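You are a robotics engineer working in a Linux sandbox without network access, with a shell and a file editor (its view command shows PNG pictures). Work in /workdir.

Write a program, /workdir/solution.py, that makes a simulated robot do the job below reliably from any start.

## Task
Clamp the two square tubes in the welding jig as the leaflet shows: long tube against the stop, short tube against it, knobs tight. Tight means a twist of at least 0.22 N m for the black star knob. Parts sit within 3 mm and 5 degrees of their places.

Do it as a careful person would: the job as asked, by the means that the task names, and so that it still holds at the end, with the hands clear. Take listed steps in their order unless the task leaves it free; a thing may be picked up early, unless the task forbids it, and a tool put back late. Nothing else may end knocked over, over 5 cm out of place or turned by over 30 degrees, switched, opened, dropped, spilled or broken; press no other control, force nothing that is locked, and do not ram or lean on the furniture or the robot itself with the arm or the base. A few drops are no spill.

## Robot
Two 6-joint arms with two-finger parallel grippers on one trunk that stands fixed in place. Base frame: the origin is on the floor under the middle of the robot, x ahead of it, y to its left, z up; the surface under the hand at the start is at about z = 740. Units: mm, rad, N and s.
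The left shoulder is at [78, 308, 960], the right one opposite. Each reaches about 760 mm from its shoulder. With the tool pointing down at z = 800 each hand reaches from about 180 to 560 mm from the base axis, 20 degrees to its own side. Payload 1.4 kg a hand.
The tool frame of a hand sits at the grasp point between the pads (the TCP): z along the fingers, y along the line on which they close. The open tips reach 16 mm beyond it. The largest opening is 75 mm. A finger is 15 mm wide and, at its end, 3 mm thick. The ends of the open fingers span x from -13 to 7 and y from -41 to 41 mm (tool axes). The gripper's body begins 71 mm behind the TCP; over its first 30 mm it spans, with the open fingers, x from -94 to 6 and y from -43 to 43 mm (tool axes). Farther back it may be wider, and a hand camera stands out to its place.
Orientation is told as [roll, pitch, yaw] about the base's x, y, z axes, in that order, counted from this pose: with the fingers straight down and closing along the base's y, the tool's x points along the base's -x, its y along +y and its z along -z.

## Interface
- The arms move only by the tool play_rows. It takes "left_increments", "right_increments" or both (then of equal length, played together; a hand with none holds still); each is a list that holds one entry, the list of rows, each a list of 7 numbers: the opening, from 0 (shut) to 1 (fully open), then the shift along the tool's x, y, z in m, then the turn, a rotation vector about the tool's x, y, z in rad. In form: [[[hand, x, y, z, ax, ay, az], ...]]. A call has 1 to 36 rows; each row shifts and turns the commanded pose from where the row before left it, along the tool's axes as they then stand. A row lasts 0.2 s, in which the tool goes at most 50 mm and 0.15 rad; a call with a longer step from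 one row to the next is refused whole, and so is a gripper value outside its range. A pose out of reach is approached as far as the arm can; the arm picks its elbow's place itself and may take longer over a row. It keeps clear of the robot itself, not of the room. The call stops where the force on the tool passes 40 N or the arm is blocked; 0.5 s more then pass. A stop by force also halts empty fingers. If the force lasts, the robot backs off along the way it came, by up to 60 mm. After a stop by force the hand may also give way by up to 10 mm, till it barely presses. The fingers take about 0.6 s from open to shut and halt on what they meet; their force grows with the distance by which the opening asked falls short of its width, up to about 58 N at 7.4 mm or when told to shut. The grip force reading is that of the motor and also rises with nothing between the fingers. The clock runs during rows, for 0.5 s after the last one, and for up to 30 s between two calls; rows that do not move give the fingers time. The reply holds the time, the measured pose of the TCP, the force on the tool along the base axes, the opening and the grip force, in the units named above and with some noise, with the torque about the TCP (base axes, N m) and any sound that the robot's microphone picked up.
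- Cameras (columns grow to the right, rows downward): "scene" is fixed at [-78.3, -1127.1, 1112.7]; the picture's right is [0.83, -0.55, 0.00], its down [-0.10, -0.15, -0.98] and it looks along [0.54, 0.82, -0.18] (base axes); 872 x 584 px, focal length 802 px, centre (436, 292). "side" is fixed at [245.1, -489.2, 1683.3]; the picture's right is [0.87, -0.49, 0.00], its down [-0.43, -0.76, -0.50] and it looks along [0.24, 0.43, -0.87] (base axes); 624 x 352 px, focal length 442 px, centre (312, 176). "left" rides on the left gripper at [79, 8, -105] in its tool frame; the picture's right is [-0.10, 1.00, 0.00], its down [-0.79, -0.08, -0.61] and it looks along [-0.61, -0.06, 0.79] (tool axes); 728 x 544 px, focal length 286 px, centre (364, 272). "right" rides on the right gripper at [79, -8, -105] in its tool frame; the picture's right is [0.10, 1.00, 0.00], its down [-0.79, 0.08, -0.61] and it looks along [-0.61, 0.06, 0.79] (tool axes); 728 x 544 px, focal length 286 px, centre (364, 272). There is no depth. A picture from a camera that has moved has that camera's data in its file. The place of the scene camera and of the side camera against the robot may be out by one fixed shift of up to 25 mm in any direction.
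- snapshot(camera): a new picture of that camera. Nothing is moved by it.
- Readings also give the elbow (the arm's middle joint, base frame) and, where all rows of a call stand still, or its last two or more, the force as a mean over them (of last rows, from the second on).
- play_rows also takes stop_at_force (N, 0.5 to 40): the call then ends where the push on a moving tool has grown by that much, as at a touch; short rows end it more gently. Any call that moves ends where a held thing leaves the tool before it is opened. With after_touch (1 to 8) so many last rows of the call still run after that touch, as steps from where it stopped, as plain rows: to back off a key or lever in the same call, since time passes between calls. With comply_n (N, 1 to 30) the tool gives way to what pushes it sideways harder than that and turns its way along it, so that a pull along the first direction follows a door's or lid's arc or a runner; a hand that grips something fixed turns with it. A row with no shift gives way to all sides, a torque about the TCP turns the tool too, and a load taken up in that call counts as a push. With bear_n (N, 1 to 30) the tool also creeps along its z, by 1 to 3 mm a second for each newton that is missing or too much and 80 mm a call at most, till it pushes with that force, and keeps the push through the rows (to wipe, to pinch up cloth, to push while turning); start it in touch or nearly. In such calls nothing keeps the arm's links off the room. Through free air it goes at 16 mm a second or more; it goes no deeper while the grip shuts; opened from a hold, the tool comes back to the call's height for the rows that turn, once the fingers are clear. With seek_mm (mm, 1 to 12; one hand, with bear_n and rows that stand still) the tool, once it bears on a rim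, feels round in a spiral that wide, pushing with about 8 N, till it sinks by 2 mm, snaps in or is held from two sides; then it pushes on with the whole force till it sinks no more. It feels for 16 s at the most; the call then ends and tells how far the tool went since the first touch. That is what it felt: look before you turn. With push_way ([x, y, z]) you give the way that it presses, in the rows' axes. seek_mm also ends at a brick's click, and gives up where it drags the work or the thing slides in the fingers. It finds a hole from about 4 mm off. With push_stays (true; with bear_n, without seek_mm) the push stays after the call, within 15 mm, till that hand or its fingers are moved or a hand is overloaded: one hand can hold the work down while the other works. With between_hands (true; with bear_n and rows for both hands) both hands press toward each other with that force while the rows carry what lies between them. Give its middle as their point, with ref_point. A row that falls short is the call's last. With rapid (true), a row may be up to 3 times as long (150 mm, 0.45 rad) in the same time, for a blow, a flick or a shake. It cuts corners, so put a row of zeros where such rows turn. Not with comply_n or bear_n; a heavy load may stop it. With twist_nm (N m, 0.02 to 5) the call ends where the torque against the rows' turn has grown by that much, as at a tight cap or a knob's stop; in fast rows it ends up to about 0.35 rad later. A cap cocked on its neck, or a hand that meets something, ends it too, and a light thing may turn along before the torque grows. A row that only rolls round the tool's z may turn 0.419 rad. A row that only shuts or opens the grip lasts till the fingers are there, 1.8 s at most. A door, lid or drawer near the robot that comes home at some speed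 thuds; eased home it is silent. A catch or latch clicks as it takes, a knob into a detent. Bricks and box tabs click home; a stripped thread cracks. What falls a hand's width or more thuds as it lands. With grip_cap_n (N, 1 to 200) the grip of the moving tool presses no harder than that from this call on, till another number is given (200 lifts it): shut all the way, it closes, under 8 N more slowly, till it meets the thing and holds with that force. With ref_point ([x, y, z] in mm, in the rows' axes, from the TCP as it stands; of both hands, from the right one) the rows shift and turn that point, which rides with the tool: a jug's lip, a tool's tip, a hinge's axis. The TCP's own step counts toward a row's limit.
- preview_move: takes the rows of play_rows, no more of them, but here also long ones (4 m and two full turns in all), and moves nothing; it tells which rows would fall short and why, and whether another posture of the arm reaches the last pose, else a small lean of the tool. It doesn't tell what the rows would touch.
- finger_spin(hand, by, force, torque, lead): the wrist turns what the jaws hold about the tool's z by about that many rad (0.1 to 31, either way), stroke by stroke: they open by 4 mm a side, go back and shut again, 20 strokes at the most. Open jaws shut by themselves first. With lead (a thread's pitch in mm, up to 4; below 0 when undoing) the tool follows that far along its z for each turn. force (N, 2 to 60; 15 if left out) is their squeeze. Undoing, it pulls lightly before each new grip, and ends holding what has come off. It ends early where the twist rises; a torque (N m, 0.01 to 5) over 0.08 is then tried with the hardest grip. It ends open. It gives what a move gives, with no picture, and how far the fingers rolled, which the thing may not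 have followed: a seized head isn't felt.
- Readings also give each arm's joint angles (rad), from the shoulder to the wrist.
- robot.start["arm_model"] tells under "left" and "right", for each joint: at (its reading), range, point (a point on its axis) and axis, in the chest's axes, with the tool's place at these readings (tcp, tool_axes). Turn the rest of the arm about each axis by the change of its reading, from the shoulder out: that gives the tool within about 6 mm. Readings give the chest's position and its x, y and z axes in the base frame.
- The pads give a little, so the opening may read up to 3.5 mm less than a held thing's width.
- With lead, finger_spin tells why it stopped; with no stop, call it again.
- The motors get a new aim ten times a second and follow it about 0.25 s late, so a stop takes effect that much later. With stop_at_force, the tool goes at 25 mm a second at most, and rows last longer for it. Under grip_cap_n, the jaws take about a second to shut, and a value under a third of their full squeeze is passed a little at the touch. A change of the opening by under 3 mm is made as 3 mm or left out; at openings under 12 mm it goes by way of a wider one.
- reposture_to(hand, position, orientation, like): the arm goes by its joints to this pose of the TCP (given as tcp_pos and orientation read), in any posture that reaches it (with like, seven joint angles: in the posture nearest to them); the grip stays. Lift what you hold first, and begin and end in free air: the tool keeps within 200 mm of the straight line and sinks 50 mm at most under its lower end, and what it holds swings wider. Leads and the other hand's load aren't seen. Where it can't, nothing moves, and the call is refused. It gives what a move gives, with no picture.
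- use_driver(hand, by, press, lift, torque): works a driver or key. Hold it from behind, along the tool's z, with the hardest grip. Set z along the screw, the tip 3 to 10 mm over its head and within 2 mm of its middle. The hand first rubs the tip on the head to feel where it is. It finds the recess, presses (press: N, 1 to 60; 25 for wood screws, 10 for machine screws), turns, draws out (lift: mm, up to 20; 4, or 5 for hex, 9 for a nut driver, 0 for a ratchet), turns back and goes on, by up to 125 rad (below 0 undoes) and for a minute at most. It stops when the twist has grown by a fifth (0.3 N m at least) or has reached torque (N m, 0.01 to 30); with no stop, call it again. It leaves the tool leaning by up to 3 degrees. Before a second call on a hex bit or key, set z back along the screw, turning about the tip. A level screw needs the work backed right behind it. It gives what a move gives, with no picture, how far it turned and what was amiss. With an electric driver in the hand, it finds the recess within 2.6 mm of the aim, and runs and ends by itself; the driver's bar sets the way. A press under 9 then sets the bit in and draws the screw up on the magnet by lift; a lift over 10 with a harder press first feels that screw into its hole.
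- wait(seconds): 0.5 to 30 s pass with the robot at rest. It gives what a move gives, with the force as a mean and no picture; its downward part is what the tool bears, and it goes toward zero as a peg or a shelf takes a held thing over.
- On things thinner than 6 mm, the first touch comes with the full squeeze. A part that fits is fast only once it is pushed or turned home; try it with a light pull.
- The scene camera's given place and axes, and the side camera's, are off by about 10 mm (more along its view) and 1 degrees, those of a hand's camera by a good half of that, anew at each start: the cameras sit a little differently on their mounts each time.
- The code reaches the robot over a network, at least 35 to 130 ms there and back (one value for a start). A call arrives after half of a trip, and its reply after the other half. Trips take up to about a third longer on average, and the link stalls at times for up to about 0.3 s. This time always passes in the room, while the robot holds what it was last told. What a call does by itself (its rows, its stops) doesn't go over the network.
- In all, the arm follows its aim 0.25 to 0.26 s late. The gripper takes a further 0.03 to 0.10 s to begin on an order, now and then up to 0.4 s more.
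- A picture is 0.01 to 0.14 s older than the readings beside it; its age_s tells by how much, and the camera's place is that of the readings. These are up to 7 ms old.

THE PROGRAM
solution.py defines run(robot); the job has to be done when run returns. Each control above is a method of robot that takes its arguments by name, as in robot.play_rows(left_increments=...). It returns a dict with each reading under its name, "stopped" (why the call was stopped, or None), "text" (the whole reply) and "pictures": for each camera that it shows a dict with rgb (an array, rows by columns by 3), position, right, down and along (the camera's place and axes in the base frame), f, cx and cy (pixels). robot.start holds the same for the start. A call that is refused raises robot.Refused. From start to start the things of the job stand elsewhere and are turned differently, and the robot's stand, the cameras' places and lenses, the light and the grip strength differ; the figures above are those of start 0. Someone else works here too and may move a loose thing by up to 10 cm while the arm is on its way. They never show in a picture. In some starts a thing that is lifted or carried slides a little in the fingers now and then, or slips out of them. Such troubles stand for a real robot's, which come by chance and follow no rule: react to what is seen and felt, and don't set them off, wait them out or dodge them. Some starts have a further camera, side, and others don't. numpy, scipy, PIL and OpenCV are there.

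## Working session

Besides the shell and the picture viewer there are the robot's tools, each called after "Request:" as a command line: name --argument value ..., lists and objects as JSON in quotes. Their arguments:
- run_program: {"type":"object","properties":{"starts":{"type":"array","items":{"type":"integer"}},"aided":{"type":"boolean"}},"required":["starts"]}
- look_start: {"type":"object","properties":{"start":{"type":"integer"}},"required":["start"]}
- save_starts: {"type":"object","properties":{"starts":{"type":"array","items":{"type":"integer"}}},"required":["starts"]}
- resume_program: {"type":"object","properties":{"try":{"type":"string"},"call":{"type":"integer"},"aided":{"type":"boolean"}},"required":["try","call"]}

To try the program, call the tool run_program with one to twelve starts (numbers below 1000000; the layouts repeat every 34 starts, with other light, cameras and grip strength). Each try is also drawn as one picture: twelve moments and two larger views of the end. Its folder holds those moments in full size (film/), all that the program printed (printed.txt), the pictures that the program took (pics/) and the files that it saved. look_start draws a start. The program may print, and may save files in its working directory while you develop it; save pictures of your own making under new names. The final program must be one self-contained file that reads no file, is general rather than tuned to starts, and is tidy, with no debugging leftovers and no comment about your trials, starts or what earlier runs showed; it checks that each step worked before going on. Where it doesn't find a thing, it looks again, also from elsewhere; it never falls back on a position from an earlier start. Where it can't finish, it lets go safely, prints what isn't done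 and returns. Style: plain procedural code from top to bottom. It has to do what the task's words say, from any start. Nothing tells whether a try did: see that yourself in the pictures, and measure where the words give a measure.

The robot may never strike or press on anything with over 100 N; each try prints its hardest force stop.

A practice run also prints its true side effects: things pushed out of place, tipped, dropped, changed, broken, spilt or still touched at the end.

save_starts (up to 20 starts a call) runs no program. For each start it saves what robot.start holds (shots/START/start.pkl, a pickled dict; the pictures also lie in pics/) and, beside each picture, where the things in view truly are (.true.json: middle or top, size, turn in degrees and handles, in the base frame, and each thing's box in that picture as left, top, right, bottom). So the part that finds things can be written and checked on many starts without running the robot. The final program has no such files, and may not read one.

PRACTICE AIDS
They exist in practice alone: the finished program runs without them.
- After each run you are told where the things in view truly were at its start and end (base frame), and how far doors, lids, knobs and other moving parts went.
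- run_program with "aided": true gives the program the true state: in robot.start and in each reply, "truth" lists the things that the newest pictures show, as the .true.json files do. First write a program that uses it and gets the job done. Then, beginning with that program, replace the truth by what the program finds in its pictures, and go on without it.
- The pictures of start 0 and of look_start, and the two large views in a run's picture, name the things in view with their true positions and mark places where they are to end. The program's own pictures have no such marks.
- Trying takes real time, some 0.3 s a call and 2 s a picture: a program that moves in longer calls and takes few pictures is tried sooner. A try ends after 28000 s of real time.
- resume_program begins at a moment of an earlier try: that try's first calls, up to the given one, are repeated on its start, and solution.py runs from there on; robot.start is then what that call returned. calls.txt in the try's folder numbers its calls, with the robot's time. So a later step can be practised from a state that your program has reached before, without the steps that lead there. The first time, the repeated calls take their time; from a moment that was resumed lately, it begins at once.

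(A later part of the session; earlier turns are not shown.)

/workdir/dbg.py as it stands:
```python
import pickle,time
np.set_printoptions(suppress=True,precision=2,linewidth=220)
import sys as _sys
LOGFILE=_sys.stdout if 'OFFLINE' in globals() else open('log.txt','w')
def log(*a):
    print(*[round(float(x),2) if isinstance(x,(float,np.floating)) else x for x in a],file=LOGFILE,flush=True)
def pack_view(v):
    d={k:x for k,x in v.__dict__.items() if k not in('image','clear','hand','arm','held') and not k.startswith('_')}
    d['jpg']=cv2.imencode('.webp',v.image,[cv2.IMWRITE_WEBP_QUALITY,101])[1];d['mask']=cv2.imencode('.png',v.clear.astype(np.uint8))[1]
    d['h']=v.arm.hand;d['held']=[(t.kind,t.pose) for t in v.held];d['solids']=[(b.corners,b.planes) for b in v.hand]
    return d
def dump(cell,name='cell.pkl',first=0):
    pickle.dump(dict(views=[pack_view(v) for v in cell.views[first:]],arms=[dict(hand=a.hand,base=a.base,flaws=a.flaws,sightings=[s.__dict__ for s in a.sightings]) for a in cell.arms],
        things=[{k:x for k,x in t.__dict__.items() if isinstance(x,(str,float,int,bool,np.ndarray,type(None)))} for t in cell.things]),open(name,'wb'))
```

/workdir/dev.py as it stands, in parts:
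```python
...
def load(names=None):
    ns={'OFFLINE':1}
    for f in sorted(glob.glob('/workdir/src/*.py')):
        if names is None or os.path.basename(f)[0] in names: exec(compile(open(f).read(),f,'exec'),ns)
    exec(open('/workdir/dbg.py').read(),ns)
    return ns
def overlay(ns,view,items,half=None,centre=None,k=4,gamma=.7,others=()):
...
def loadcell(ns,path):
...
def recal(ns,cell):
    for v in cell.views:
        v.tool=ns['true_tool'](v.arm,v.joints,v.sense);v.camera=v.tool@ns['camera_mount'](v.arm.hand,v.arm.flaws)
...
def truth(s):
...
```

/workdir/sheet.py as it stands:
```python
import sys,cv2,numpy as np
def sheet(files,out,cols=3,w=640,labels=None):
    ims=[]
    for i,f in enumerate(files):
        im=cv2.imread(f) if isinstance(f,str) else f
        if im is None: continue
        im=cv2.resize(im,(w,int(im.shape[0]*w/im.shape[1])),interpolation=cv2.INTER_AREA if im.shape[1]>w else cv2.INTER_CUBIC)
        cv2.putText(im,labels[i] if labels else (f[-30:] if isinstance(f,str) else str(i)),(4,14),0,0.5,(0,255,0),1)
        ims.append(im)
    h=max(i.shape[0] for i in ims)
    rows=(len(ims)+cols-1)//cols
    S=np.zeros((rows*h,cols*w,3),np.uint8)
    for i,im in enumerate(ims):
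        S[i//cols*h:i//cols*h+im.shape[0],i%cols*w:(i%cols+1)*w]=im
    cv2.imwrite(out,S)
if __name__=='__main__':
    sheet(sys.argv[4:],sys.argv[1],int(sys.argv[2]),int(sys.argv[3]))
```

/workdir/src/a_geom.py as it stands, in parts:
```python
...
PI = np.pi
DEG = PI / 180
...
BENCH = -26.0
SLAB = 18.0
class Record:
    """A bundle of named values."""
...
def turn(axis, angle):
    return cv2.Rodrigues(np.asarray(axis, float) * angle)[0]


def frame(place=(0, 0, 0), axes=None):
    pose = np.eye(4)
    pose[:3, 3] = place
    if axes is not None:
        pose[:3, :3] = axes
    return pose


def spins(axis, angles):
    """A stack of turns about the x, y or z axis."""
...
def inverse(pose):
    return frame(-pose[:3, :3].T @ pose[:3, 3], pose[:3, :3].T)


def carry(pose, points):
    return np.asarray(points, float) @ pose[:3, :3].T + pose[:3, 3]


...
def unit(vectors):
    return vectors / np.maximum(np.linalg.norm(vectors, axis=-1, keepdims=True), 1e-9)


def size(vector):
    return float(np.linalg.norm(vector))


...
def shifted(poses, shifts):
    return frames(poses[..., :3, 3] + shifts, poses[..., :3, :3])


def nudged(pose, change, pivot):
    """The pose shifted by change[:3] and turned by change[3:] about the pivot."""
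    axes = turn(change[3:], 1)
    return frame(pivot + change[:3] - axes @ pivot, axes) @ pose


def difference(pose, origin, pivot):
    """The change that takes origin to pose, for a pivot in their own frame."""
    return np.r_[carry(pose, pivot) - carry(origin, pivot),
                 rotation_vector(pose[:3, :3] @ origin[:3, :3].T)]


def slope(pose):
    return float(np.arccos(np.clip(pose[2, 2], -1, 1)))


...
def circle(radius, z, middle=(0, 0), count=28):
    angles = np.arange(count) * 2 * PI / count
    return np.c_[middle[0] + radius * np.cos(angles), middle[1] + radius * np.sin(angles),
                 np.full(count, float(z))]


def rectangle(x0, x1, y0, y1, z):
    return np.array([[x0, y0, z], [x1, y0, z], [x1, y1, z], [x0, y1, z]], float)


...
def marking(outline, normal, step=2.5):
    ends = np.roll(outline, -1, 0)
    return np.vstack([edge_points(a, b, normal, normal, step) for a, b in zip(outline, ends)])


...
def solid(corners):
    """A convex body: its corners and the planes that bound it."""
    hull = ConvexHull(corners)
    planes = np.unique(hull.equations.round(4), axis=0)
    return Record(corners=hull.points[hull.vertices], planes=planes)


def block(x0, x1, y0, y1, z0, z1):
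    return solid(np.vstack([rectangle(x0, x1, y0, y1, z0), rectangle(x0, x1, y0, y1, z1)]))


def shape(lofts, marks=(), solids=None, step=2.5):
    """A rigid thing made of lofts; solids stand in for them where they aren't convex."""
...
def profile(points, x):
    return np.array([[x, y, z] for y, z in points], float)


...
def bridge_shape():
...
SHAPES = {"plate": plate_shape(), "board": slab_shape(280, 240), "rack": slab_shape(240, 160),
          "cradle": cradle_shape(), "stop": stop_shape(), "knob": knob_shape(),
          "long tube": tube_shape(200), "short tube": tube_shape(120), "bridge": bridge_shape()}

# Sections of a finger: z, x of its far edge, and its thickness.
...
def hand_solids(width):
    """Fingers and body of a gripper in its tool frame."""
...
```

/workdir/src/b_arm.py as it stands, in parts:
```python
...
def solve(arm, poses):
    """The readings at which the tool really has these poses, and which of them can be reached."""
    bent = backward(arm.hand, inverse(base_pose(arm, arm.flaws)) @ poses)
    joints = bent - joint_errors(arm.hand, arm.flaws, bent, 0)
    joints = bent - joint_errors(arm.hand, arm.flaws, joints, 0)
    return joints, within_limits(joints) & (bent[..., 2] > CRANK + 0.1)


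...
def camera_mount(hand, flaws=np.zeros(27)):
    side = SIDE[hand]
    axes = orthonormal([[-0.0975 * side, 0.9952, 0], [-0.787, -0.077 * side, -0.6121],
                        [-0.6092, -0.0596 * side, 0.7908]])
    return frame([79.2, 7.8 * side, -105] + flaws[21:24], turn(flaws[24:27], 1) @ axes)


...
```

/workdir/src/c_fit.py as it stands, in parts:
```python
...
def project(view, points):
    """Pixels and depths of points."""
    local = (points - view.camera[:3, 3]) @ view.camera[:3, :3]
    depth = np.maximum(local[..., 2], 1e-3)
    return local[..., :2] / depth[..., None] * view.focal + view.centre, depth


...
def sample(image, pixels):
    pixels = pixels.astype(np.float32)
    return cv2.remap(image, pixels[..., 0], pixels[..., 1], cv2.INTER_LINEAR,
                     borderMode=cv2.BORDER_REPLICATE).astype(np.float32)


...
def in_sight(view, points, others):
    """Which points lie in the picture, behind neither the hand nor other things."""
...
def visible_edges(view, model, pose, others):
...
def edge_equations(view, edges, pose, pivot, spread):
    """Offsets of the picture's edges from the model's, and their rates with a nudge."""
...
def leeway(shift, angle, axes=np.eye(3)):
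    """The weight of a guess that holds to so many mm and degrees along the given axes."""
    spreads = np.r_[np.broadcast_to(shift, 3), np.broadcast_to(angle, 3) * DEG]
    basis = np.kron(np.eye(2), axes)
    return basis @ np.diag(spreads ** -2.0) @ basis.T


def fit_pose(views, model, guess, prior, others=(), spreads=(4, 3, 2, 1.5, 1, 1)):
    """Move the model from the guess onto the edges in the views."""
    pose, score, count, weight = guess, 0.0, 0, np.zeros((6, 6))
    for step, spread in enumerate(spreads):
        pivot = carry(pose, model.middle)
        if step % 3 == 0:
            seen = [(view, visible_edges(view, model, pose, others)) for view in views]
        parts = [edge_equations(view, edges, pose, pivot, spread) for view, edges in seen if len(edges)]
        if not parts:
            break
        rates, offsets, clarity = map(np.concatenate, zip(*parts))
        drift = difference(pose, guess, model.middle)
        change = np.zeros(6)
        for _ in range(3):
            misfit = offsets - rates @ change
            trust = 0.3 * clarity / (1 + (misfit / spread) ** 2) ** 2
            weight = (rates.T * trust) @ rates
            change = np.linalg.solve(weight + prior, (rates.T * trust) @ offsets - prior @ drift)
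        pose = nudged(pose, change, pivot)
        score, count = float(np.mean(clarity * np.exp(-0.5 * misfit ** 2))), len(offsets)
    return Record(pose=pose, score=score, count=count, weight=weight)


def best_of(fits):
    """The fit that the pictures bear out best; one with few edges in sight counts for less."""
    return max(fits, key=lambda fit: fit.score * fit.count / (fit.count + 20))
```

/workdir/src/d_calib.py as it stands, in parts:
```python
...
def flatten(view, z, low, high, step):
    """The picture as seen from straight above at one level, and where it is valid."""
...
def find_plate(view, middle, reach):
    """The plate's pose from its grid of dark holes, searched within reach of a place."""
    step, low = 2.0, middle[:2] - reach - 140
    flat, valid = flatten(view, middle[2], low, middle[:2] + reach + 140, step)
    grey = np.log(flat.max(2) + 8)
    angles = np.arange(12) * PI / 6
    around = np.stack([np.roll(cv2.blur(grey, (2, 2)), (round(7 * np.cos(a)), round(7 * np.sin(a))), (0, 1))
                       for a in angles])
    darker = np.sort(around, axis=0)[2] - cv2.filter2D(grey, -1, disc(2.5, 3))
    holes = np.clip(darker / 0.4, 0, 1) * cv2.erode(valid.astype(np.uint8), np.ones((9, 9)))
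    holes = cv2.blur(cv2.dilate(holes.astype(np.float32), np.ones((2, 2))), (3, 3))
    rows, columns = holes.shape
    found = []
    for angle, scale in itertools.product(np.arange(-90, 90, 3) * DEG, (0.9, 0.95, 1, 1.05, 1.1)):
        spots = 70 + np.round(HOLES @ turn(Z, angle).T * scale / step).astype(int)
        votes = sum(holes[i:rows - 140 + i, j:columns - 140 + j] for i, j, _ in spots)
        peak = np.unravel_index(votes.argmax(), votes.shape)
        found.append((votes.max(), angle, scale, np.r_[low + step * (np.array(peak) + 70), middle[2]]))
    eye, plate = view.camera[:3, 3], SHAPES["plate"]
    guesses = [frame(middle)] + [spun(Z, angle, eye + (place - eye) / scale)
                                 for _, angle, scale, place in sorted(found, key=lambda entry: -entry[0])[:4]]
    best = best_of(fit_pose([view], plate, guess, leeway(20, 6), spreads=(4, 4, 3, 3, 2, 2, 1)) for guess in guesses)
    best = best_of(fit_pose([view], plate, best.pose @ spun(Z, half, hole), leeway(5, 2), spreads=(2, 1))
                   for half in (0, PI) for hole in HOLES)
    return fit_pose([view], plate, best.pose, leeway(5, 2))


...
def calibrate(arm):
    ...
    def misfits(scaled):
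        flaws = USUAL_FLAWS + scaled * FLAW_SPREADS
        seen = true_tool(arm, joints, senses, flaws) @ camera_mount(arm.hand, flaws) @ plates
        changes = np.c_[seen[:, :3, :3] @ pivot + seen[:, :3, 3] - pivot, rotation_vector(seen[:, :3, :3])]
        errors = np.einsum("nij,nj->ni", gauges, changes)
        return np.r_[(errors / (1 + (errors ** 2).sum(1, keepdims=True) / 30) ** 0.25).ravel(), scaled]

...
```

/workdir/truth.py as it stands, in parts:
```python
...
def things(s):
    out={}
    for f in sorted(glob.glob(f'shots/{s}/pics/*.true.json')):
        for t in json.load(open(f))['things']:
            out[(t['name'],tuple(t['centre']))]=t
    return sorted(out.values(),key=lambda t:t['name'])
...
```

View /workdir/v/a.png

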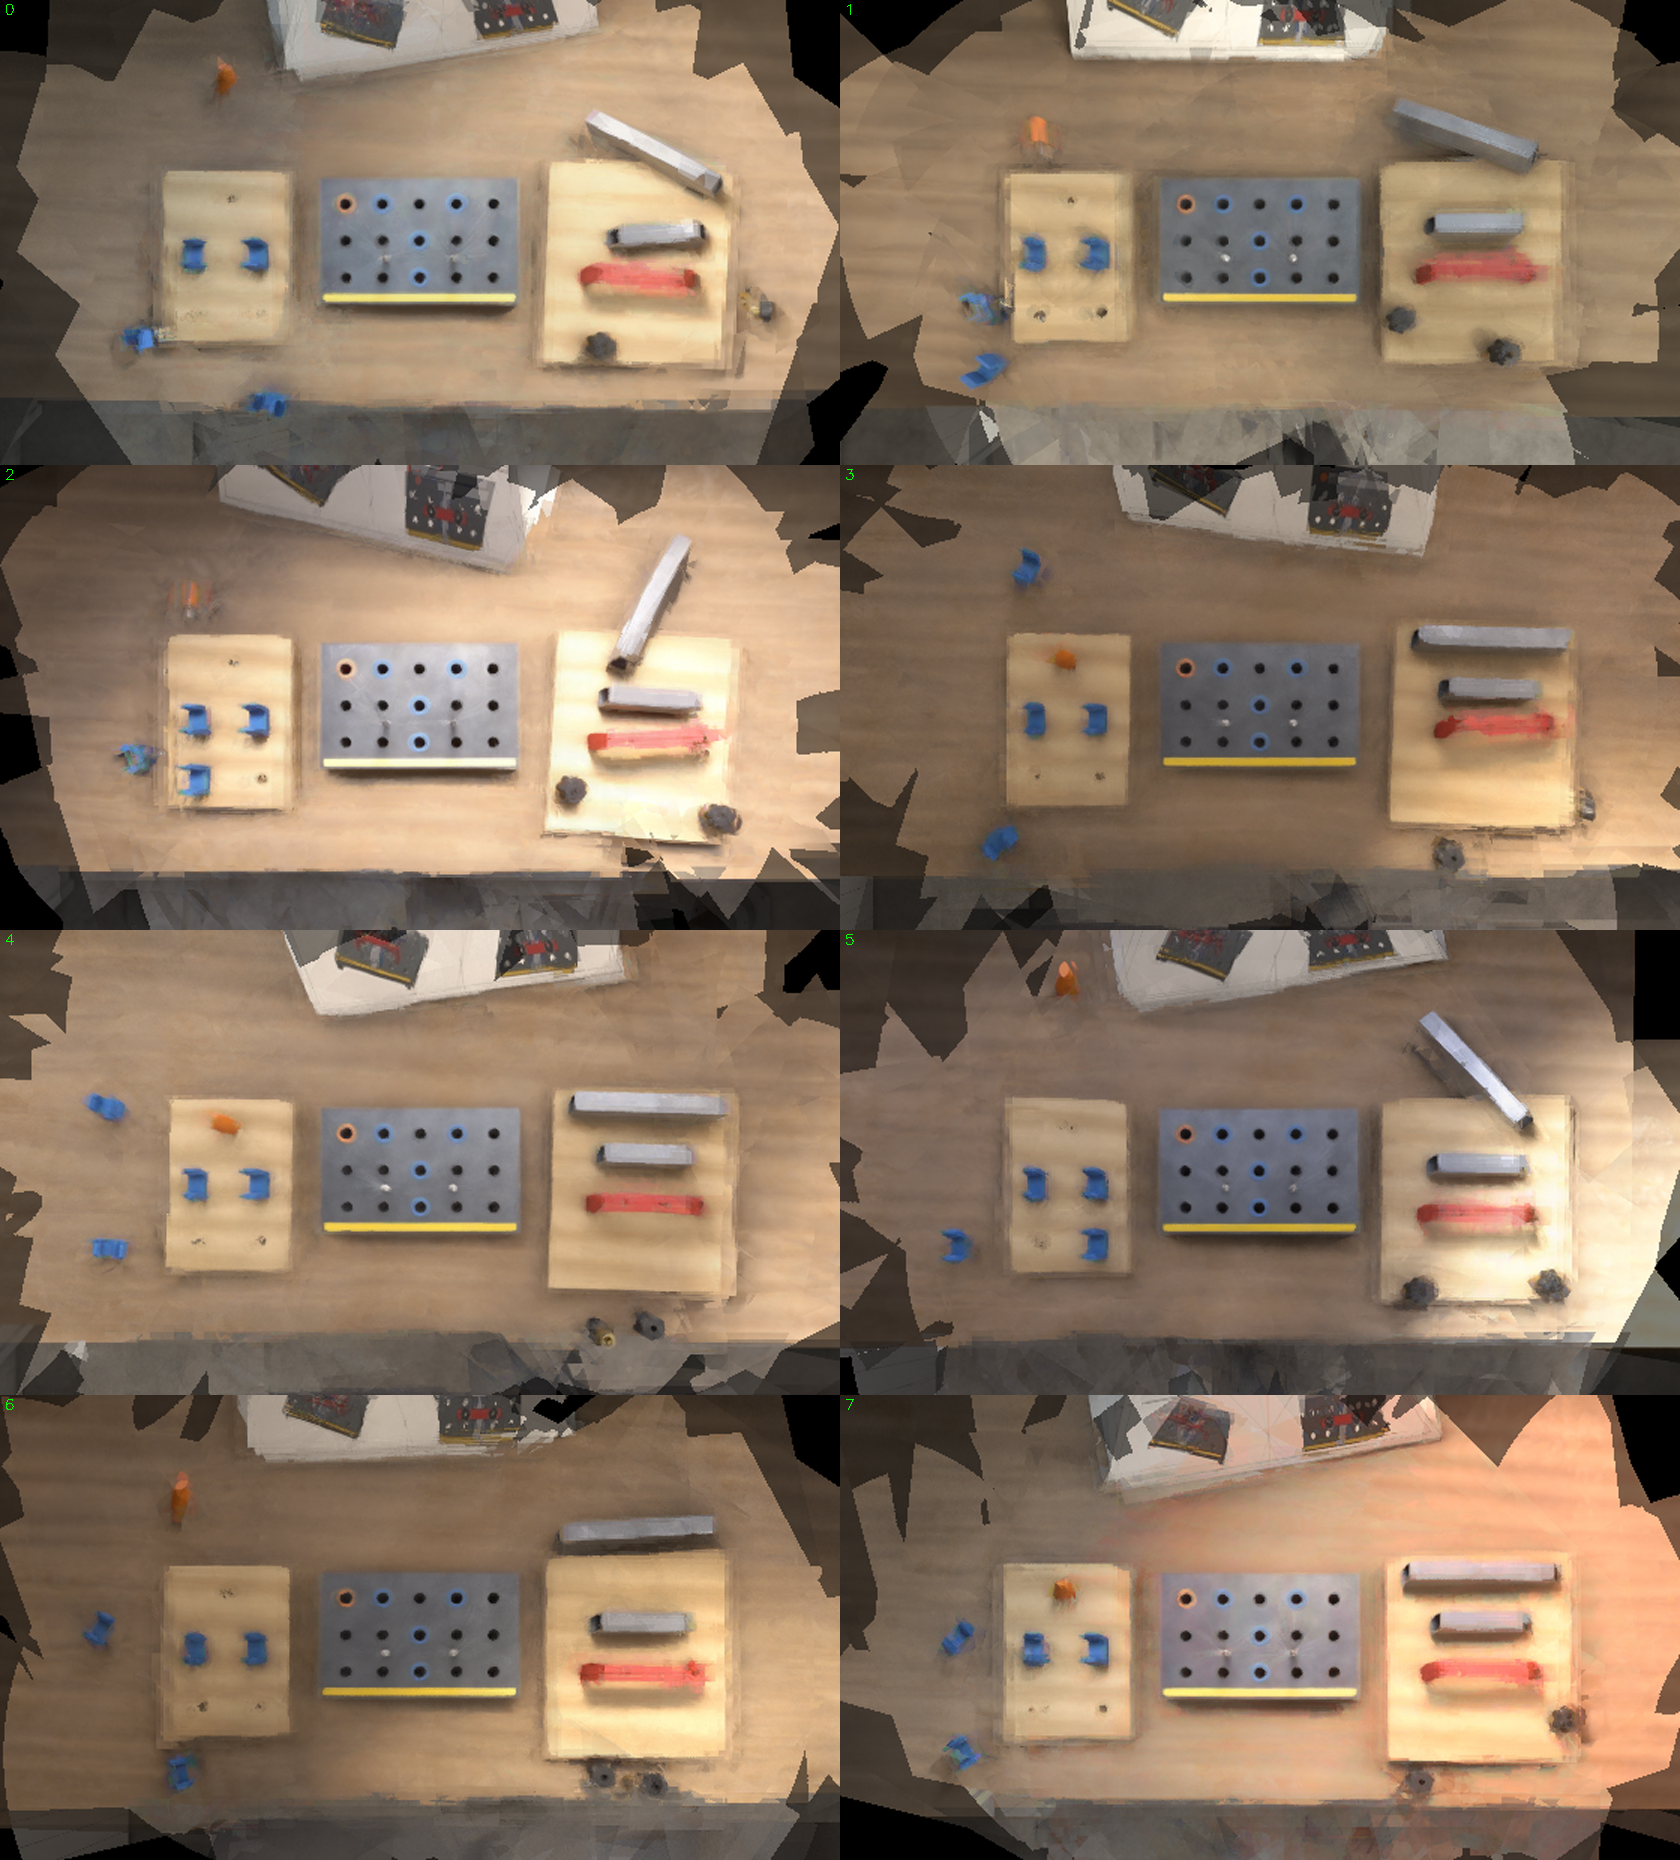

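```bash
cd /workdir; sed -i 's/^LEAFLET = .*/LEAFLET = block(200, 590, -270, 222, BENCH, 300)/' src/e_move.py
python3 - <<'E'
s=open('/workdir/src/d_calib.py').read()
s=s.replace("(errors / (1 + (errors ** 2).sum(1, keepdims=True) / 30) ** 0.25).ravel()","(errors / (1 + (errors ** 2).sum(1, keepdims=True) / 20) ** 0.4).ravel()")
open('/workdir/src/d_calib.py','w').write(s)
E
cat > src/f_find.py <<'E'
# ---------------------------------------------------------------- finding the things

# For each kind: weights of log red, green and blue that set it off from the wood, the size
# of its patch from above, and the levels at which that patch is looked for.
LOOKS = {"board": ((0.5, 4, -2.5), (280, 240), (-8,)), "rack": ((0.5, 4, -2.5), (240, 160), (-8,)),
         "bridge": ((2, -4, 2), (22, 144), (4, 28)), "long tube": ((-3, 0, 3), (200, 25), (-10, 4)),
         "short tube": ((-3, 0, 3), (120, 25), (-10, 4)), "cradle": ((-0.8, 0, 0.8), (22, 22), (-14, 2)),
         "stop": ((1.4, 0, -1.4), (18, 18), (-14, 8)), "knob": ((-1.1, -0.7, 0.6), (26, 26), (-14, -4, 12))}
STOCK = {"board": 1, "rack": 1, "bridge": 1, "long tube": 1, "short tube": 1, "cradle": 4, "stop": 1, "knob": 2}
SLABS, TUBES, PINNED = ("board", "rack"), ("long tube", "short tube"), ("cradle", "stop")
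WORK_LOW, WORK_HIGH = np.array([-290.0, -580.0]), np.array([330.0, 580.0])

# The ways a thing can lie, as turns from upright, and whether it then looks the same from all sides.
RESTS = {"board": [(X, 0)], "rack": [(X, 0)],
         "bridge": [(X, 0), (Y, 90), (Y, 180), (X, 7), (X, -7)],
         "long tube": [(Y, angle) for angle in (0, -6, 6, -11, 11, -16, 16)],
         "short tube": [(Y, angle) for angle in (0, -10, 10, -20, 20)],
         "cradle": [(X, 0), (X, 52), (X, 90), (Y, 90), (X, 180)],
         "stop": [(X, 0), (X, 90), (X, 180)],
         "knob": [(X, 0), (X, 15), (X, 63), (X, 90), (X, 180)]}


def top_view(views, z, low, high, step):
    """The median colour over the views at each place of a level, and where enough views tell it."""
    places = np.stack(np.meshgrid(np.arange(low[0], high[0], step), np.arange(low[1], high[1], step), [z],
                                  indexing="ij"), -1)[:, :, 0].astype(np.float32)
    layers, counts = [], 0
    for view in views:
        flat, valid = flatten(view, z, low, high, step)
        distance = np.linalg.norm(places - view.camera[:3, 3].astype(np.float32), axis=-1)
        valid &= distance < min(500, 2.1 * (view.camera[2, 3] - z))
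        layers.append(np.where(valid[..., None], flat, 255).astype(np.uint8))
        counts = counts + valid
    ordered = np.sort(layers, axis=0)
    middle = [np.take_along_axis(ordered, np.maximum(k, 0)[None, ..., None], 0)[0] for k in ((counts - 1) // 2, counts // 2)]
    return np.mean(middle, axis=0).astype(np.uint8), counts >= 2


def patch_kernel(patch, angle, step):
    border = 10 if max(patch) < 220 else 16
    reach = int((np.hypot(*patch) / 2 + border) / step)
    offsets = np.stack(np.meshgrid(*[np.arange(-reach, reach + 1) * step] * 2, indexing="ij"), -1)
    outside = (np.abs(offsets @ turn(Z, angle)[:2, :2]) - np.array(patch) / 2).max(-1)
    inner, outer = (outside < -2) & (outside > -2 * border), (outside > 3) & (outside < 3 + border)
    return (inner / inner.sum() - outer / outer.sum()).astype(np.float32)


def likely_places(cell, kind, top_views, low, step):
    """Places and headings where a patch of the kind's colour lies, the clearest first."""
    weights, patch, levels = LOOKS[kind]
    responses, angles = [], np.arange(0, PI, 3 * DEG) if max(patch) > 50 else [0.0]
    for z in levels:
        colours, valid = top_views(z)
        tint = np.log(colours + np.float32(12)) @ np.float32(weights)
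        if kind not in SLABS:
            tint = np.clip(tint - np.log(cv2.medianBlur(colours, 41) + np.float32(12)) @ np.float32(weights), 0, 1.2)
        tint = np.where(valid, tint, np.median(tint[valid]) if valid.any() else 0).astype(np.float32)
        responses.append([cv2.filter2D(tint, -1, patch_kernel(patch, angle, step)) for angle in angles])
    responses = np.max(responses, axis=0)
    response = responses.max(0)
    rows, columns = np.nonzero((response == cv2.dilate(response, np.ones((9, 9)))) & (response > 0.12))
    order = np.argsort(-response[rows, columns])
    return [(low + step * np.array([i, j]), angles[responses[:, i, j].argmax()], response[i, j])
            for i, j in zip(rows[order], columns[order])]


def covers(thing, place, margin):
    """Whether a place lies within the thing's footprint."""
    outline = cv2.convexHull(carry(thing.pose, SHAPES[thing.kind].corners)[:, :2].astype(np.float32))
    return cv2.pointPolygonTest(outline, (float(place[0]), float(place[1])), True) > -margin


def resting_poses(cell, kind, place, angle):
    """The poses in which a thing could lie with its middle at about this place."""
    model, large = SHAPES[kind], max(LOOKS[kind][1]) > 50
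    under = [thing for thing in cell.things if thing.kind in ("plate",) + SLABS and kind not in SLABS]
    tops = [carry(thing.pose, SLAB * Z * (thing.kind != "plate"))[2] for thing in under if covers(thing, place, 8)]
    levels = tops + [BENCH] * (not any(covers(thing, place, -model.radius) for thing in under))
    poses = []
    for axis, degrees in RESTS[kind]:
        if large:
            headings = angle + np.array([-3, 0, 3]) * DEG
            headings = np.r_[headings, headings + PI] if kind == "bridge" and degrees == 90 else headings
        elif degrees % 180 == 0:
            headings = {"cradle": np.arange(0, 180, 12), "stop": [0], "knob": [0, 13, 26, 39]}[kind] * np.array(DEG)
        else:
            headings = np.arange(0, 360, 30 if degrees < 30 else 15) * DEG
        for axes in spins(2, headings) @ turn(axis, degrees * DEG):
            heights = [level - (model.corners @ axes[2]).min() for level in levels]
            heights += tops if kind in PINNED and degrees == 0 else []
            poses += [frame([*(place - (axes @ model.middle)[:2]), z], axes) for z in heights]
    return poses


def edge_field(view, middle, radius):
    """Around a place in a picture, the clarity of edges as vectors at twice their angle."""
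    pixel, depth = project(view, middle)
    scale = view.focal / depth
    half = int(min(1.6 * radius * scale, 700)) + 12
    corner = np.round(pixel) - half
    crop = cv2.warpAffine(view.image, np.c_[np.eye(2), -corner], (2 * half, 2 * half), borderMode=cv2.BORDER_REPLICATE)
    roots = cv2.GaussianBlur(np.sqrt(crop + np.float32(50)), (0, 0), 0.7)
    across, down = (cv2.Sobel(roots, -1, *order, scale=0.25) for order in ((1, 0), (0, 1)))
    energy = (across ** 2 + down ** 2).mean(2)
    field = np.dstack([(across ** 2 - down ** 2).mean(2), 2 * (across * down).mean(2)]) / (energy[..., None] + 0.4)
    return cv2.GaussianBlur(field, (0, 0), 1.1 * scale), corner


def search(views, model, poses, reach, others):
    """The poses, each shifted on the level to where the edges suit it best, the best first."""
    steps = np.arange(-reach, reach + 1, 2.0)
    shifts = np.stack(np.meshgrid(steps, steps, [0]), -1).reshape(-1, 3)
    fields = [edge_field(view, carry(poses[0], model.middle), model.radius + 2 * reach) for view in views]
    ranked = []
    for pose in poses:
        total, count = np.zeros(len(shifts)), 0
        for view, (field, corner) in zip(views, fields):
            edges = visible_edges(view, model, pose, others)
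            edges = edges[::len(edges) // 70 + 1]
            if len(edges):
                points = carry(pose, edges[:, :3])
                along = unit(project(view, points + 0.1 * edges[:, 3:6] @ pose[:3, :3].T)[0] - project(view, points)[0])
                wanted = np.c_[along[:, 1] ** 2 - along[:, 0] ** 2, -2 * along[:, 0] * along[:, 1]]
                total += (sample(field, project(view, points + shifts[:, None])[0] - corner) * wanted).sum((1, 2))
                count += len(edges)
        ranked.append((total.max() / (count + 30), shifted(pose, shifts[total.argmax()])))
    return [pose for _, pose in sorted(ranked, key=lambda entry: -entry[0])]


def best_views(views, place, others, count):
    """The views that show a place largest, and from different sides."""
    probes = place + np.array([[0, 0, 0], [12, 0, 0], [-12, 0, 0], [0, 12, 0], [0, -12, 0]])
    left = [view for view in views if in_sight(view, probes, others).sum() >= 4]
    chosen = []
    while left and len(chosen) < count:
        sights = np.array([view.camera[:3, 3] - place for view in left])
        novelty = np.min([np.linalg.norm(unit(sights) - other, axis=1) for other in
                          [-Z] + [unit(view.camera[:3, 3] - place) for view in chosen]], axis=0)
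        chosen.append(left.pop(np.argmax(np.minimum(novelty + 0.1, 0.7) * sights[:, 2] ** 0.5 / np.sum(sights ** 2, axis=1))))
    return chosen


def tint_of(views, kind, pose, others):
    """How much more of the kind's colour the views show on a pose than around it."""
    model, weights = SHAPES[kind], np.array(LOOKS[kind][0])
    inner = carry(pose, model.core)
    ring = circle(max(LOOKS[kind][1]) / 2 + 22, inner[:, 2].min(), carry(pose, model.middle))
    differences = [0.0]
    for view in views:
        on, off = (points[in_sight(view, points, others)] for points in (inner, ring))
        if len(on) and len(off):
            on, off = (np.log(sample(view.image, project(view, points)[0][None])[0] + 12) @ weights for points in (on, off))
            differences.append(np.mean(on) - np.median(off))
    return float(np.median(differences[1:] or differences))


def rest_leeway(kind):
    return leeway((6, 6, 0.7), (0.3, 0.3, 4)) if kind in SLABS else leeway((4, 4, 2), (5, 5, 10))


def identify(cell, views, kind, place, angle, ignored=None):
    """The best fit of a kind at about a place, or None where it can't be seen."""
    model, others = SHAPES[kind], [thing for thing in cell.things if thing is not ignored]
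    poses = resting_poses(cell, kind, place, angle)
    large = max(LOOKS[kind][1]) > 50
    views = best_views(views, np.r_[place, 25], [], 8 if large else 5)
    if len(views) < 2:
        return None
    guesses = search(views, model, poses, 16 if large else 10, others)[:6]
    fit = best_of(fit_pose(views, model, guess, rest_leeway(kind), others, (3, 2, 2, 1.5, 1, 1)) for guess in guesses)
    fit.tint = 1.0 if kind in SLABS else tint_of(views, kind, fit.pose, others)
    return fit


def detect(cell, views, low=WORK_LOW, high=WORK_HIGH):
    """Add the things that are still missing, as far as these views show them."""
    step = 2.5
    top_views = functools.lru_cache(lambda z: top_view(views, z, low, high, step))
    for kind, stock in STOCK.items():
        missing = stock - sum(thing.kind == kind for thing in cell.things)
        if missing <= 0:
            continue
        found, tried = [], 0
        for place, angle, response in likely_places(cell, kind, top_views, low, step):
            taken = [thing for thing in cell.things + found if thing.kind not in SLABS or kind in SLABS]
            if any(covers(thing, place, 4) for thing in taken) or covers(Record(kind="leaflet", pose=np.eye(4)), place, -10):
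                continue
            fit = identify(cell, views, kind, place, angle)
            tried += 1
            if fit:
                log("   cand", kind, place, response, "score", fit.score, fit.count, "tint", fit.tint, carry(fit.pose, SHAPES[kind].middle), slope(fit.pose) / DEG)  #DBG
            if fit and fit.score > 0.3 and fit.tint > 0.25:
                found.append(Record(kind=kind, pose=fit.pose, halo=2.0, merit=fit.score * min(fit.tint, 0.6), placed=False))
            if tried >= missing + 3 or sum(thing.merit > 0.3 for thing in found) >= missing:
                break
        cell.things += sorted(found, key=lambda thing: -thing.merit)[:missing]


E
python3 - <<'E'
s=open('/workdir/src/a_geom.py').read()
s=s.replace('''"bridge": bridge_shape()}
''','''"bridge": bridge_shape(),
          "leaflet": shape([(rectangle(200, 590, -270, 222, BENCH), rectangle(200, 590, -270, 222, 300))], step=500)}
SHAPES["cradle"].core = np.array([[x, y, z] for x in (-6, 6) for y, z in ((0, 3), (-16, 6), (16, 6), (-16, 17), (16, 17))])
SHAPES["stop"].core = np.vstack([circle(6, z, count=4) for z in (8, 26)])
SHAPES["knob"].core = circle(10, 20, count=8)
SHAPES["bridge"].core = np.outer(np.arange(-60, 61, 15), Y) + 37 * Z
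SHAPES["long tube"].core = np.outer(np.arange(-80, 81, 20), X)
SHAPES["short tube"].core = np.outer(np.arange(-40, 41, 10), X)
''')
open('/workdir/src/a_geom.py','w').write(s)
E
cat > t11.py <<'E'
from dev import *
from sheet import sheet
ns=load();globals().update(ns)
verbose='-v' in sys.argv
if not verbose:ns['log']=lambda *a:None
for path in [a for a in sys.argv[1:] if a!='-v']:
    s=int(path.split('start')[1].strip('/'))
    c=loadcell(ns,f'{path}/cell.pkl')
    if os.path.exists(f'{path}/flaws.pkl'):
        for arm,f in zip(c.arms,pickle.load(open(f'{path}/flaws.pkl','rb'))):arm.flaws=f
    recal(ns,c)
    c.things=[Record(kind='plate',pose=np.eye(4),halo=1.)];t=time.time()
    detect(c,c.views);out=[]
    for k,p,yaw,tilt in truth(s):
        m=[t for t in c.things if t.kind==k]
        if not m:out.append(k+' MISSING');continue
        b=min(m,key=lambda t:size(carry(t.pose,SHAPES[k].middle)-p));d=size(carry(b.pose,SHAPES[k].middle)-p);e=slope(b.pose)/DEG-tilt
        if k in TUBES:e=(e+45)%90-45
        out.append('%s %.1f/%.0f m%.2f%s'%(k[:5],d,e,b.merit,' BAD' if d>3.5 or abs(e)>5 else ''))
    print(s,'%.0fs'%(time.time()-t),' | '.join(out))
    pickle.dump([t.__dict__ for t in c.things],open(f'{path}/things.pkl','wb'))
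E
python3 t11.py -v runs/009_start38
```

```text
   cand board [ -90.  -292.5] 0.98 score 0.44 892 tint 1.0 [ -80.99 -292.31  -16.63] 0.25
   cand board [-15.  317.5] 0.71 score 0.56 689 tint 1.0 [-20.94 320.55 -16.5 ] 0.39
   cand rack [-145.    37.5] 0.99 score 0.19 288 tint 1.0 [-142.22   36.3   -17.18] 0.03
   cand rack [-145.   10.] 0.98 score 0.26 241 tint 1.0 [-153.74   27.92  -16.8 ] 0.05
   cand rack [-145.  -30.] 0.94 score 0.29 224 tint 1.0 [-155.79  -49.11  -16.89] 0.03
   cand rack [-152.5 -287.5] 0.93 score 0.3 567 tint 1.0 [-155.04 -291.3   -16.9 ] 0.11
   cand bridge [ -50. -295.] 1.12 score 0.47 1793 tint 1.69 [ -50.52 -294.51    8.37] 3.77
   cand bridge [ -10. -255.] 0.24 score 0.18 1628 tint 0.5 [ -19.68 -247.06    3.8 ] 6.64
   cand bridge [-92.5 -15. ] 0.2 score 0.38 1507 tint -0.97 [-74.59  -7.02  -5.28] 1.96
   cand bridge [ -95. -235.] 0.17 score 0.23 1697 tint 0.08 [-105.65 -244.76   12.41] 178.7
   cand long tube [ 122.5 -312.5] 1.0 score 0.48 1573 tint 1.24 [ 117.51 -313.38    1.1 ] 12.22
   cand long tube [   2.5 -280. ] 0.66 score 0.35 1317 tint 0.81 [   3.85 -280.92    0.78] 4.1
   cand long tube [-72.5 332.5] 0.38 score 0.23 958 tint 0.54 [-88.5  338.99 -13.38] 1.76
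   cand long tube [ 22.5 165. ] 0.34 score 0.25 1152 tint 0.49 [ 24.73 159.33  -3.4 ] 7.4
   cand short tube [   7.5 -315. ] 0.96 score 0.53 893 tint 1.29 [   6.39 -320.2     4.05] 1.53
   cand cradle [-135.  385.] 0.9 score 0.65 512 tint 1.05 [-134.69  370.66   -9.13] 52.65
   cand cradle [-25.  217.5] 0.86 score 0.6 870 tint 1.02 [-20.49 219.37  -3.94] 1.2
   cand cradle [-27.5 300. ] 0.8 score 0.52 846 tint 0.0 [-20.59 300.05  -4.82] 1.89
   cand cradle [-217.5  195. ] 0.58 score 0.65 1021 tint 1.08 [-221.32  200.18   -5.59] 0.53
   cand cradle [-145.  -257.5] 0.29 score 0.32 1019 tint 0.15 [-149.66 -246.39   10.5 ] 51.53
   cand cradle [ -95.  -462.5] 0.23 score 0.35 886 tint 0.12 [ -99.75 -465.99   -8.48] 50.57
   cand cradle [-237.5 -500. ] 0.13 score 0.25 695 tint 0.03 [-226.96 -491.92   -7.69] 5.24
   cand stop [220. 255.] 1.05 score 0.6 399 tint 1.35 [214.52 256.8   -0.96] 1.46
   cand knob [-17.5 302.5] 0.96 score 0.35 722 tint 1.56 [-25.42 301.52   9.44] 15.94
   cand knob [-140.  -237.5] 0.89 score 0.45 642 tint 1.41 [-141.16 -238.9     6.42] 0.86
   cand knob [-102.5 -465. ] 0.8 score 0.51 743 tint 0.87 [ -96.16 -456.4    -9.34] 90.95
   cand knob [ -95. -115.] 0.65 score 0.31 441 tint 1.14 [ -92.62 -104.9    -9.75] 62.19
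   cand knob [-95. -15.] 0.55 score 0.31 435 tint 0.0 [-84.26  -5.1   -9.54] 87.93
38 26s knob 1.0/1 m0.27 | knob 2.3/1 m0.30 | cradl 0.6/1 m0.39 | cradl 1.8/1 m0.39 | cradl 80.6/1 m0.36 BAD | cradl 0.8/1 m0.36 | rack 567.6/0 m0.18 BAD | long  1.8/-5 m0.29 | stop 1.5/1 m0.36 | bridg 3.7/4 m0.28 BAD | short 2.0/2 m0.32 | board 615.6/0 m0.34 BAD
```

```bash
cd /workdir; python3 - <<'E'
s=open('src/c_fit.py').read()
a=s.index("def fit_pose");b=s.index("def best_of")
s=s[:a]+'''def fit_pose(views, model, guess, prior, others=(), spreads=(4, 3, 2, 1.5, 1, 1), slack=0.8):
    """Move the model from the guess onto the edges in the views, each of which may be off by the slack."""
    give = np.diag(np.repeat([slack, 0.15 * DEG * slack], 3) ** 2)
    fit = Record(pose=guess, score=0.0, count=0, weight=np.zeros((6, 6)))
    errors = {view: np.zeros(6) for view in views}
    for step, spread in enumerate(spreads):
        pivot = carry(fit.pose, model.middle)
        if step % 3 == 0:
            seen = {view: visible_edges(view, model, fit.pose, others) for view in views}
        found = {view: edge_equations(view, edges, nudged(fit.pose, errors[view], pivot), pivot, spread)
                 for view, edges in seen.items() if len(edges)}
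        if not found:
            break
        drift = difference(fit.pose, guess, model.middle)
        moves = {view: np.zeros(6) for view in found}
        for _ in range(3):
            terms = {}
            for view, (rates, offsets, clarity) in found.items():
                trusted = rates.T * 0.3 * clarity / (1 + ((offsets - rates @ moves[view]) / spread) ** 2) ** 2
                soften = np.linalg.inv(np.eye(6) + trusted @ rates @ give)
                terms[view] = soften @ trusted @ rates, soften @ trusted @ (offsets + rates @ errors[view])
            fit.weight, pull = map(sum, zip(*terms.values()))
            change = np.linalg.solve(fit.weight + prior, pull - prior @ drift)
            moves = {view: change + give @ (pull - weight @ change) - errors[view] for view, (weight, pull) in terms.items()}
        marks = [clarity * np.exp(-0.5 * (offsets - rates @ moves[view]) ** 2) for view, (rates, offsets, clarity) in found.items()]
        for view in found:
            errors[view] = errors[view] + moves[view] - change
        fit.pose = nudged(fit.pose, change, pivot)
        fit.score, fit.count = float(np.concatenate(marks).mean()), sum(map(len, marks))
    return fit


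'''+s[b:]
open('src/c_fit.py','w').write(s)
s=open('src/d_calib.py').read()
s=s.replace("spreads=(4, 4, 3, 3, 2, 2, 1)) for guess in guesses)","(), (4, 4, 3, 3, 2, 2, 1), 0) for guess in guesses)").replace("spreads=(2, 1))","(), (2, 1), 0)").replace("best.pose, leeway(5, 2))","best.pose, leeway(5, 2), slack=0)")
open('src/d_calib.py','w').write(s)
E
cat > t12.py <<'E'
from dev import *
from sheet import sheet
ns=load();globals().update(ns)
V=pickle.load(open('geo.pkl','rb'))
def mkview(e):
    C=e['D'].copy();C[:3,3]-=[440,30,764]
    cl=np.ones((544,728),bool)
    h='left' if e.get('h','left')=='left' else 'right'
    v=Record(camera=C,focal=285.9,centre=np.array([363.5,271.5]),image=e['rgb'],clear=cl,held=[],hand=hand_solids(75),tool=C@inverse(camera_mount(h)))
    cl[200:]=False
    return v
print(sorted(set(e['tag'] for e in V)))
def cradle(gap=13.3,base=6,top=24,w=19,t=11,ch=2.2,chz=3,pin=7.8,pl=16,pc=0.):
    wall = [(gap, base), (gap, top-chz), (gap+ch, top), (w, top), (w, 0)]
    outline = [(y, z) for y, z in wall[::-1]] + [(-y, z) for y, z in wall]
    p = (circle(pin, -pl), circle(pin, 0))
    solids = [block(-t, t, -w, w, 0, base), solid(np.vstack(p))]
    solids += [solid([[x, side * y, z] for y, z in wall + [(gap, 0)] for x in (-t, t)]) for side in (-1, 1)]
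    return shape([(profile(outline, -t), profile(outline, t)), p], solids=solids, step=1)
def stop(r=11.5,top=34,pin=7.8,pl=16):return shape([(circle(r, 0), circle(r, top)), (circle(pin, -pl), circle(pin, 0))],step=1)
def bridge(L=72,leg=66,under=31,top=41,t=11,hole=5):
    outline = [(-L, 0), (-leg, 0), (-leg, under), (leg, under), (leg, 0), (L, 0), (L, top), (-L, top)]
    solids = [block(-t, t, -L, L, under, top), block(-t, t, -L, -leg, 0, under),block(-t, t, leg, L, 0, under)]
    marks = [marking(circle(hole, z, (0, y), 16), normal, 1) for y in (-45, 45) for z, normal in ((top, Z), (under, -Z))]
    return shape([(profile(outline, -t), profile(outline, t))], marks, solids, step=1.5)
G={'cradle':(cradle,'cradle[256',frame([256-440,-108,-8],turn(Z,110*DEG))),'stop':(stop,'stop',frame([225,272,-8])),'bridge':(bridge,'bridge',frame([387-440,-286,-6],turn(Z,-2*DEG)))}
import inspect
ims=[]
for k,(fn,tag,g) in G.items():
    vs=[mkview(e) for e in V if tag in e['tag']]
    P={n:p.default for n,p in inspect.signature(fn).parameters.items()}
    if k=='bridge':P.update(leg=64,under=33)
    f=fit_pose(vs,fn(**P),g,leeway(5,5));g=f.pose
    def sc(P):return fit_pose(vs,fn(**P),g,leeway(5,5),spreads=(2,1.5,1)).score
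    best=sc(P)
    for d in(1,.5,.5,.25,.25,.12):
        for n in P:
            for sg in(1,-1):
                Q=dict(P);Q[n]+=sg*d;s=sc(Q)
                if s>best+1e-4:best,P=s,Q;break
    f=fit_pose(vs,fn(**P),g,leeway(5,5));print(k,f.score,{n:round(v,2) for n,v in P.items()},f.pose[:3,3])
    for v in vs[:4]:
        f1=fit_pose([v],fn(**P),f.pose,leeway(.8,.1),slack=0)
        ims.append(overlay(ns,v,[(fn(**P),f1.pose)],60 if k!='bridge' else 120,carry(f.pose,SHAPES[k].middle),4 if k!='bridge' else 2))
vs=[mkview(e) for e in V if 'knob' in e['tag'] and '315' in e['tag']]
f=best_of(fit_pose(vs,SHAPES['knob'],frame([315-440,-362,-6],turn(Z,a)),leeway(5,5)) for a in(0,.3,.6));print(f.score,f.pose[:3,3])
for v in vs[:4]:
    f1=fit_pose([v],SHAPES['knob'],f.pose,leeway(.8,.1),slack=0);ims.append(overlay(ns,v,[(SHAPES['knob'],f1.pose)],60,carry(f.pose,[0,0,14]),4,.5))
sheet(ims,'v/a.png',4,420)
E
python3 t12.py
```

```text
['black star knob[ 240. -195.  757.]', 'black star knob[ 315. -332.  772.]', 'blue tube cradle[256. -78. 760.]', 'blue tube cradle[299. 418. 760.]', 'hand-1.57', 'hand0', 'hand1.57', 'long square tube[ 516. -261.  770.]', 'open0', 'open0.25', 'open0.5', 'open0.75', 'open1', 'orange end stop[665. 302. 765.]', 'plate', 'red clamp bridge[ 387. -256.  778.]', 'short square tube[ 451. -259.  770.]']
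cradle 0.7904558115958282 {'gap': 13.05, 'base': 7.63, 'top': 24.0, 'w': 19, 't': 10.88, 'ch': 1.7, 'chz': 3.63, 'pin': 7.8, 'pl': 15, 'pc': 0.0} [-184.05 -107.82   -9.37]
stop 0.8545324496621866 {'r': 11.5, 'top': 33.5, 'pin': 6.3, 'pl': 16.5} [225.4  271.81  -9.32]
bridge 0.8932904098854358 {'L': 72.13, 'leg': 64.5, 'under': 33.25, 'top': 41, 't': 11, 'hole': 4.62} [ -53.24 -286.09   -7.85]
0.5440646238762804 [-125.07 -362.58   -7.19]
```

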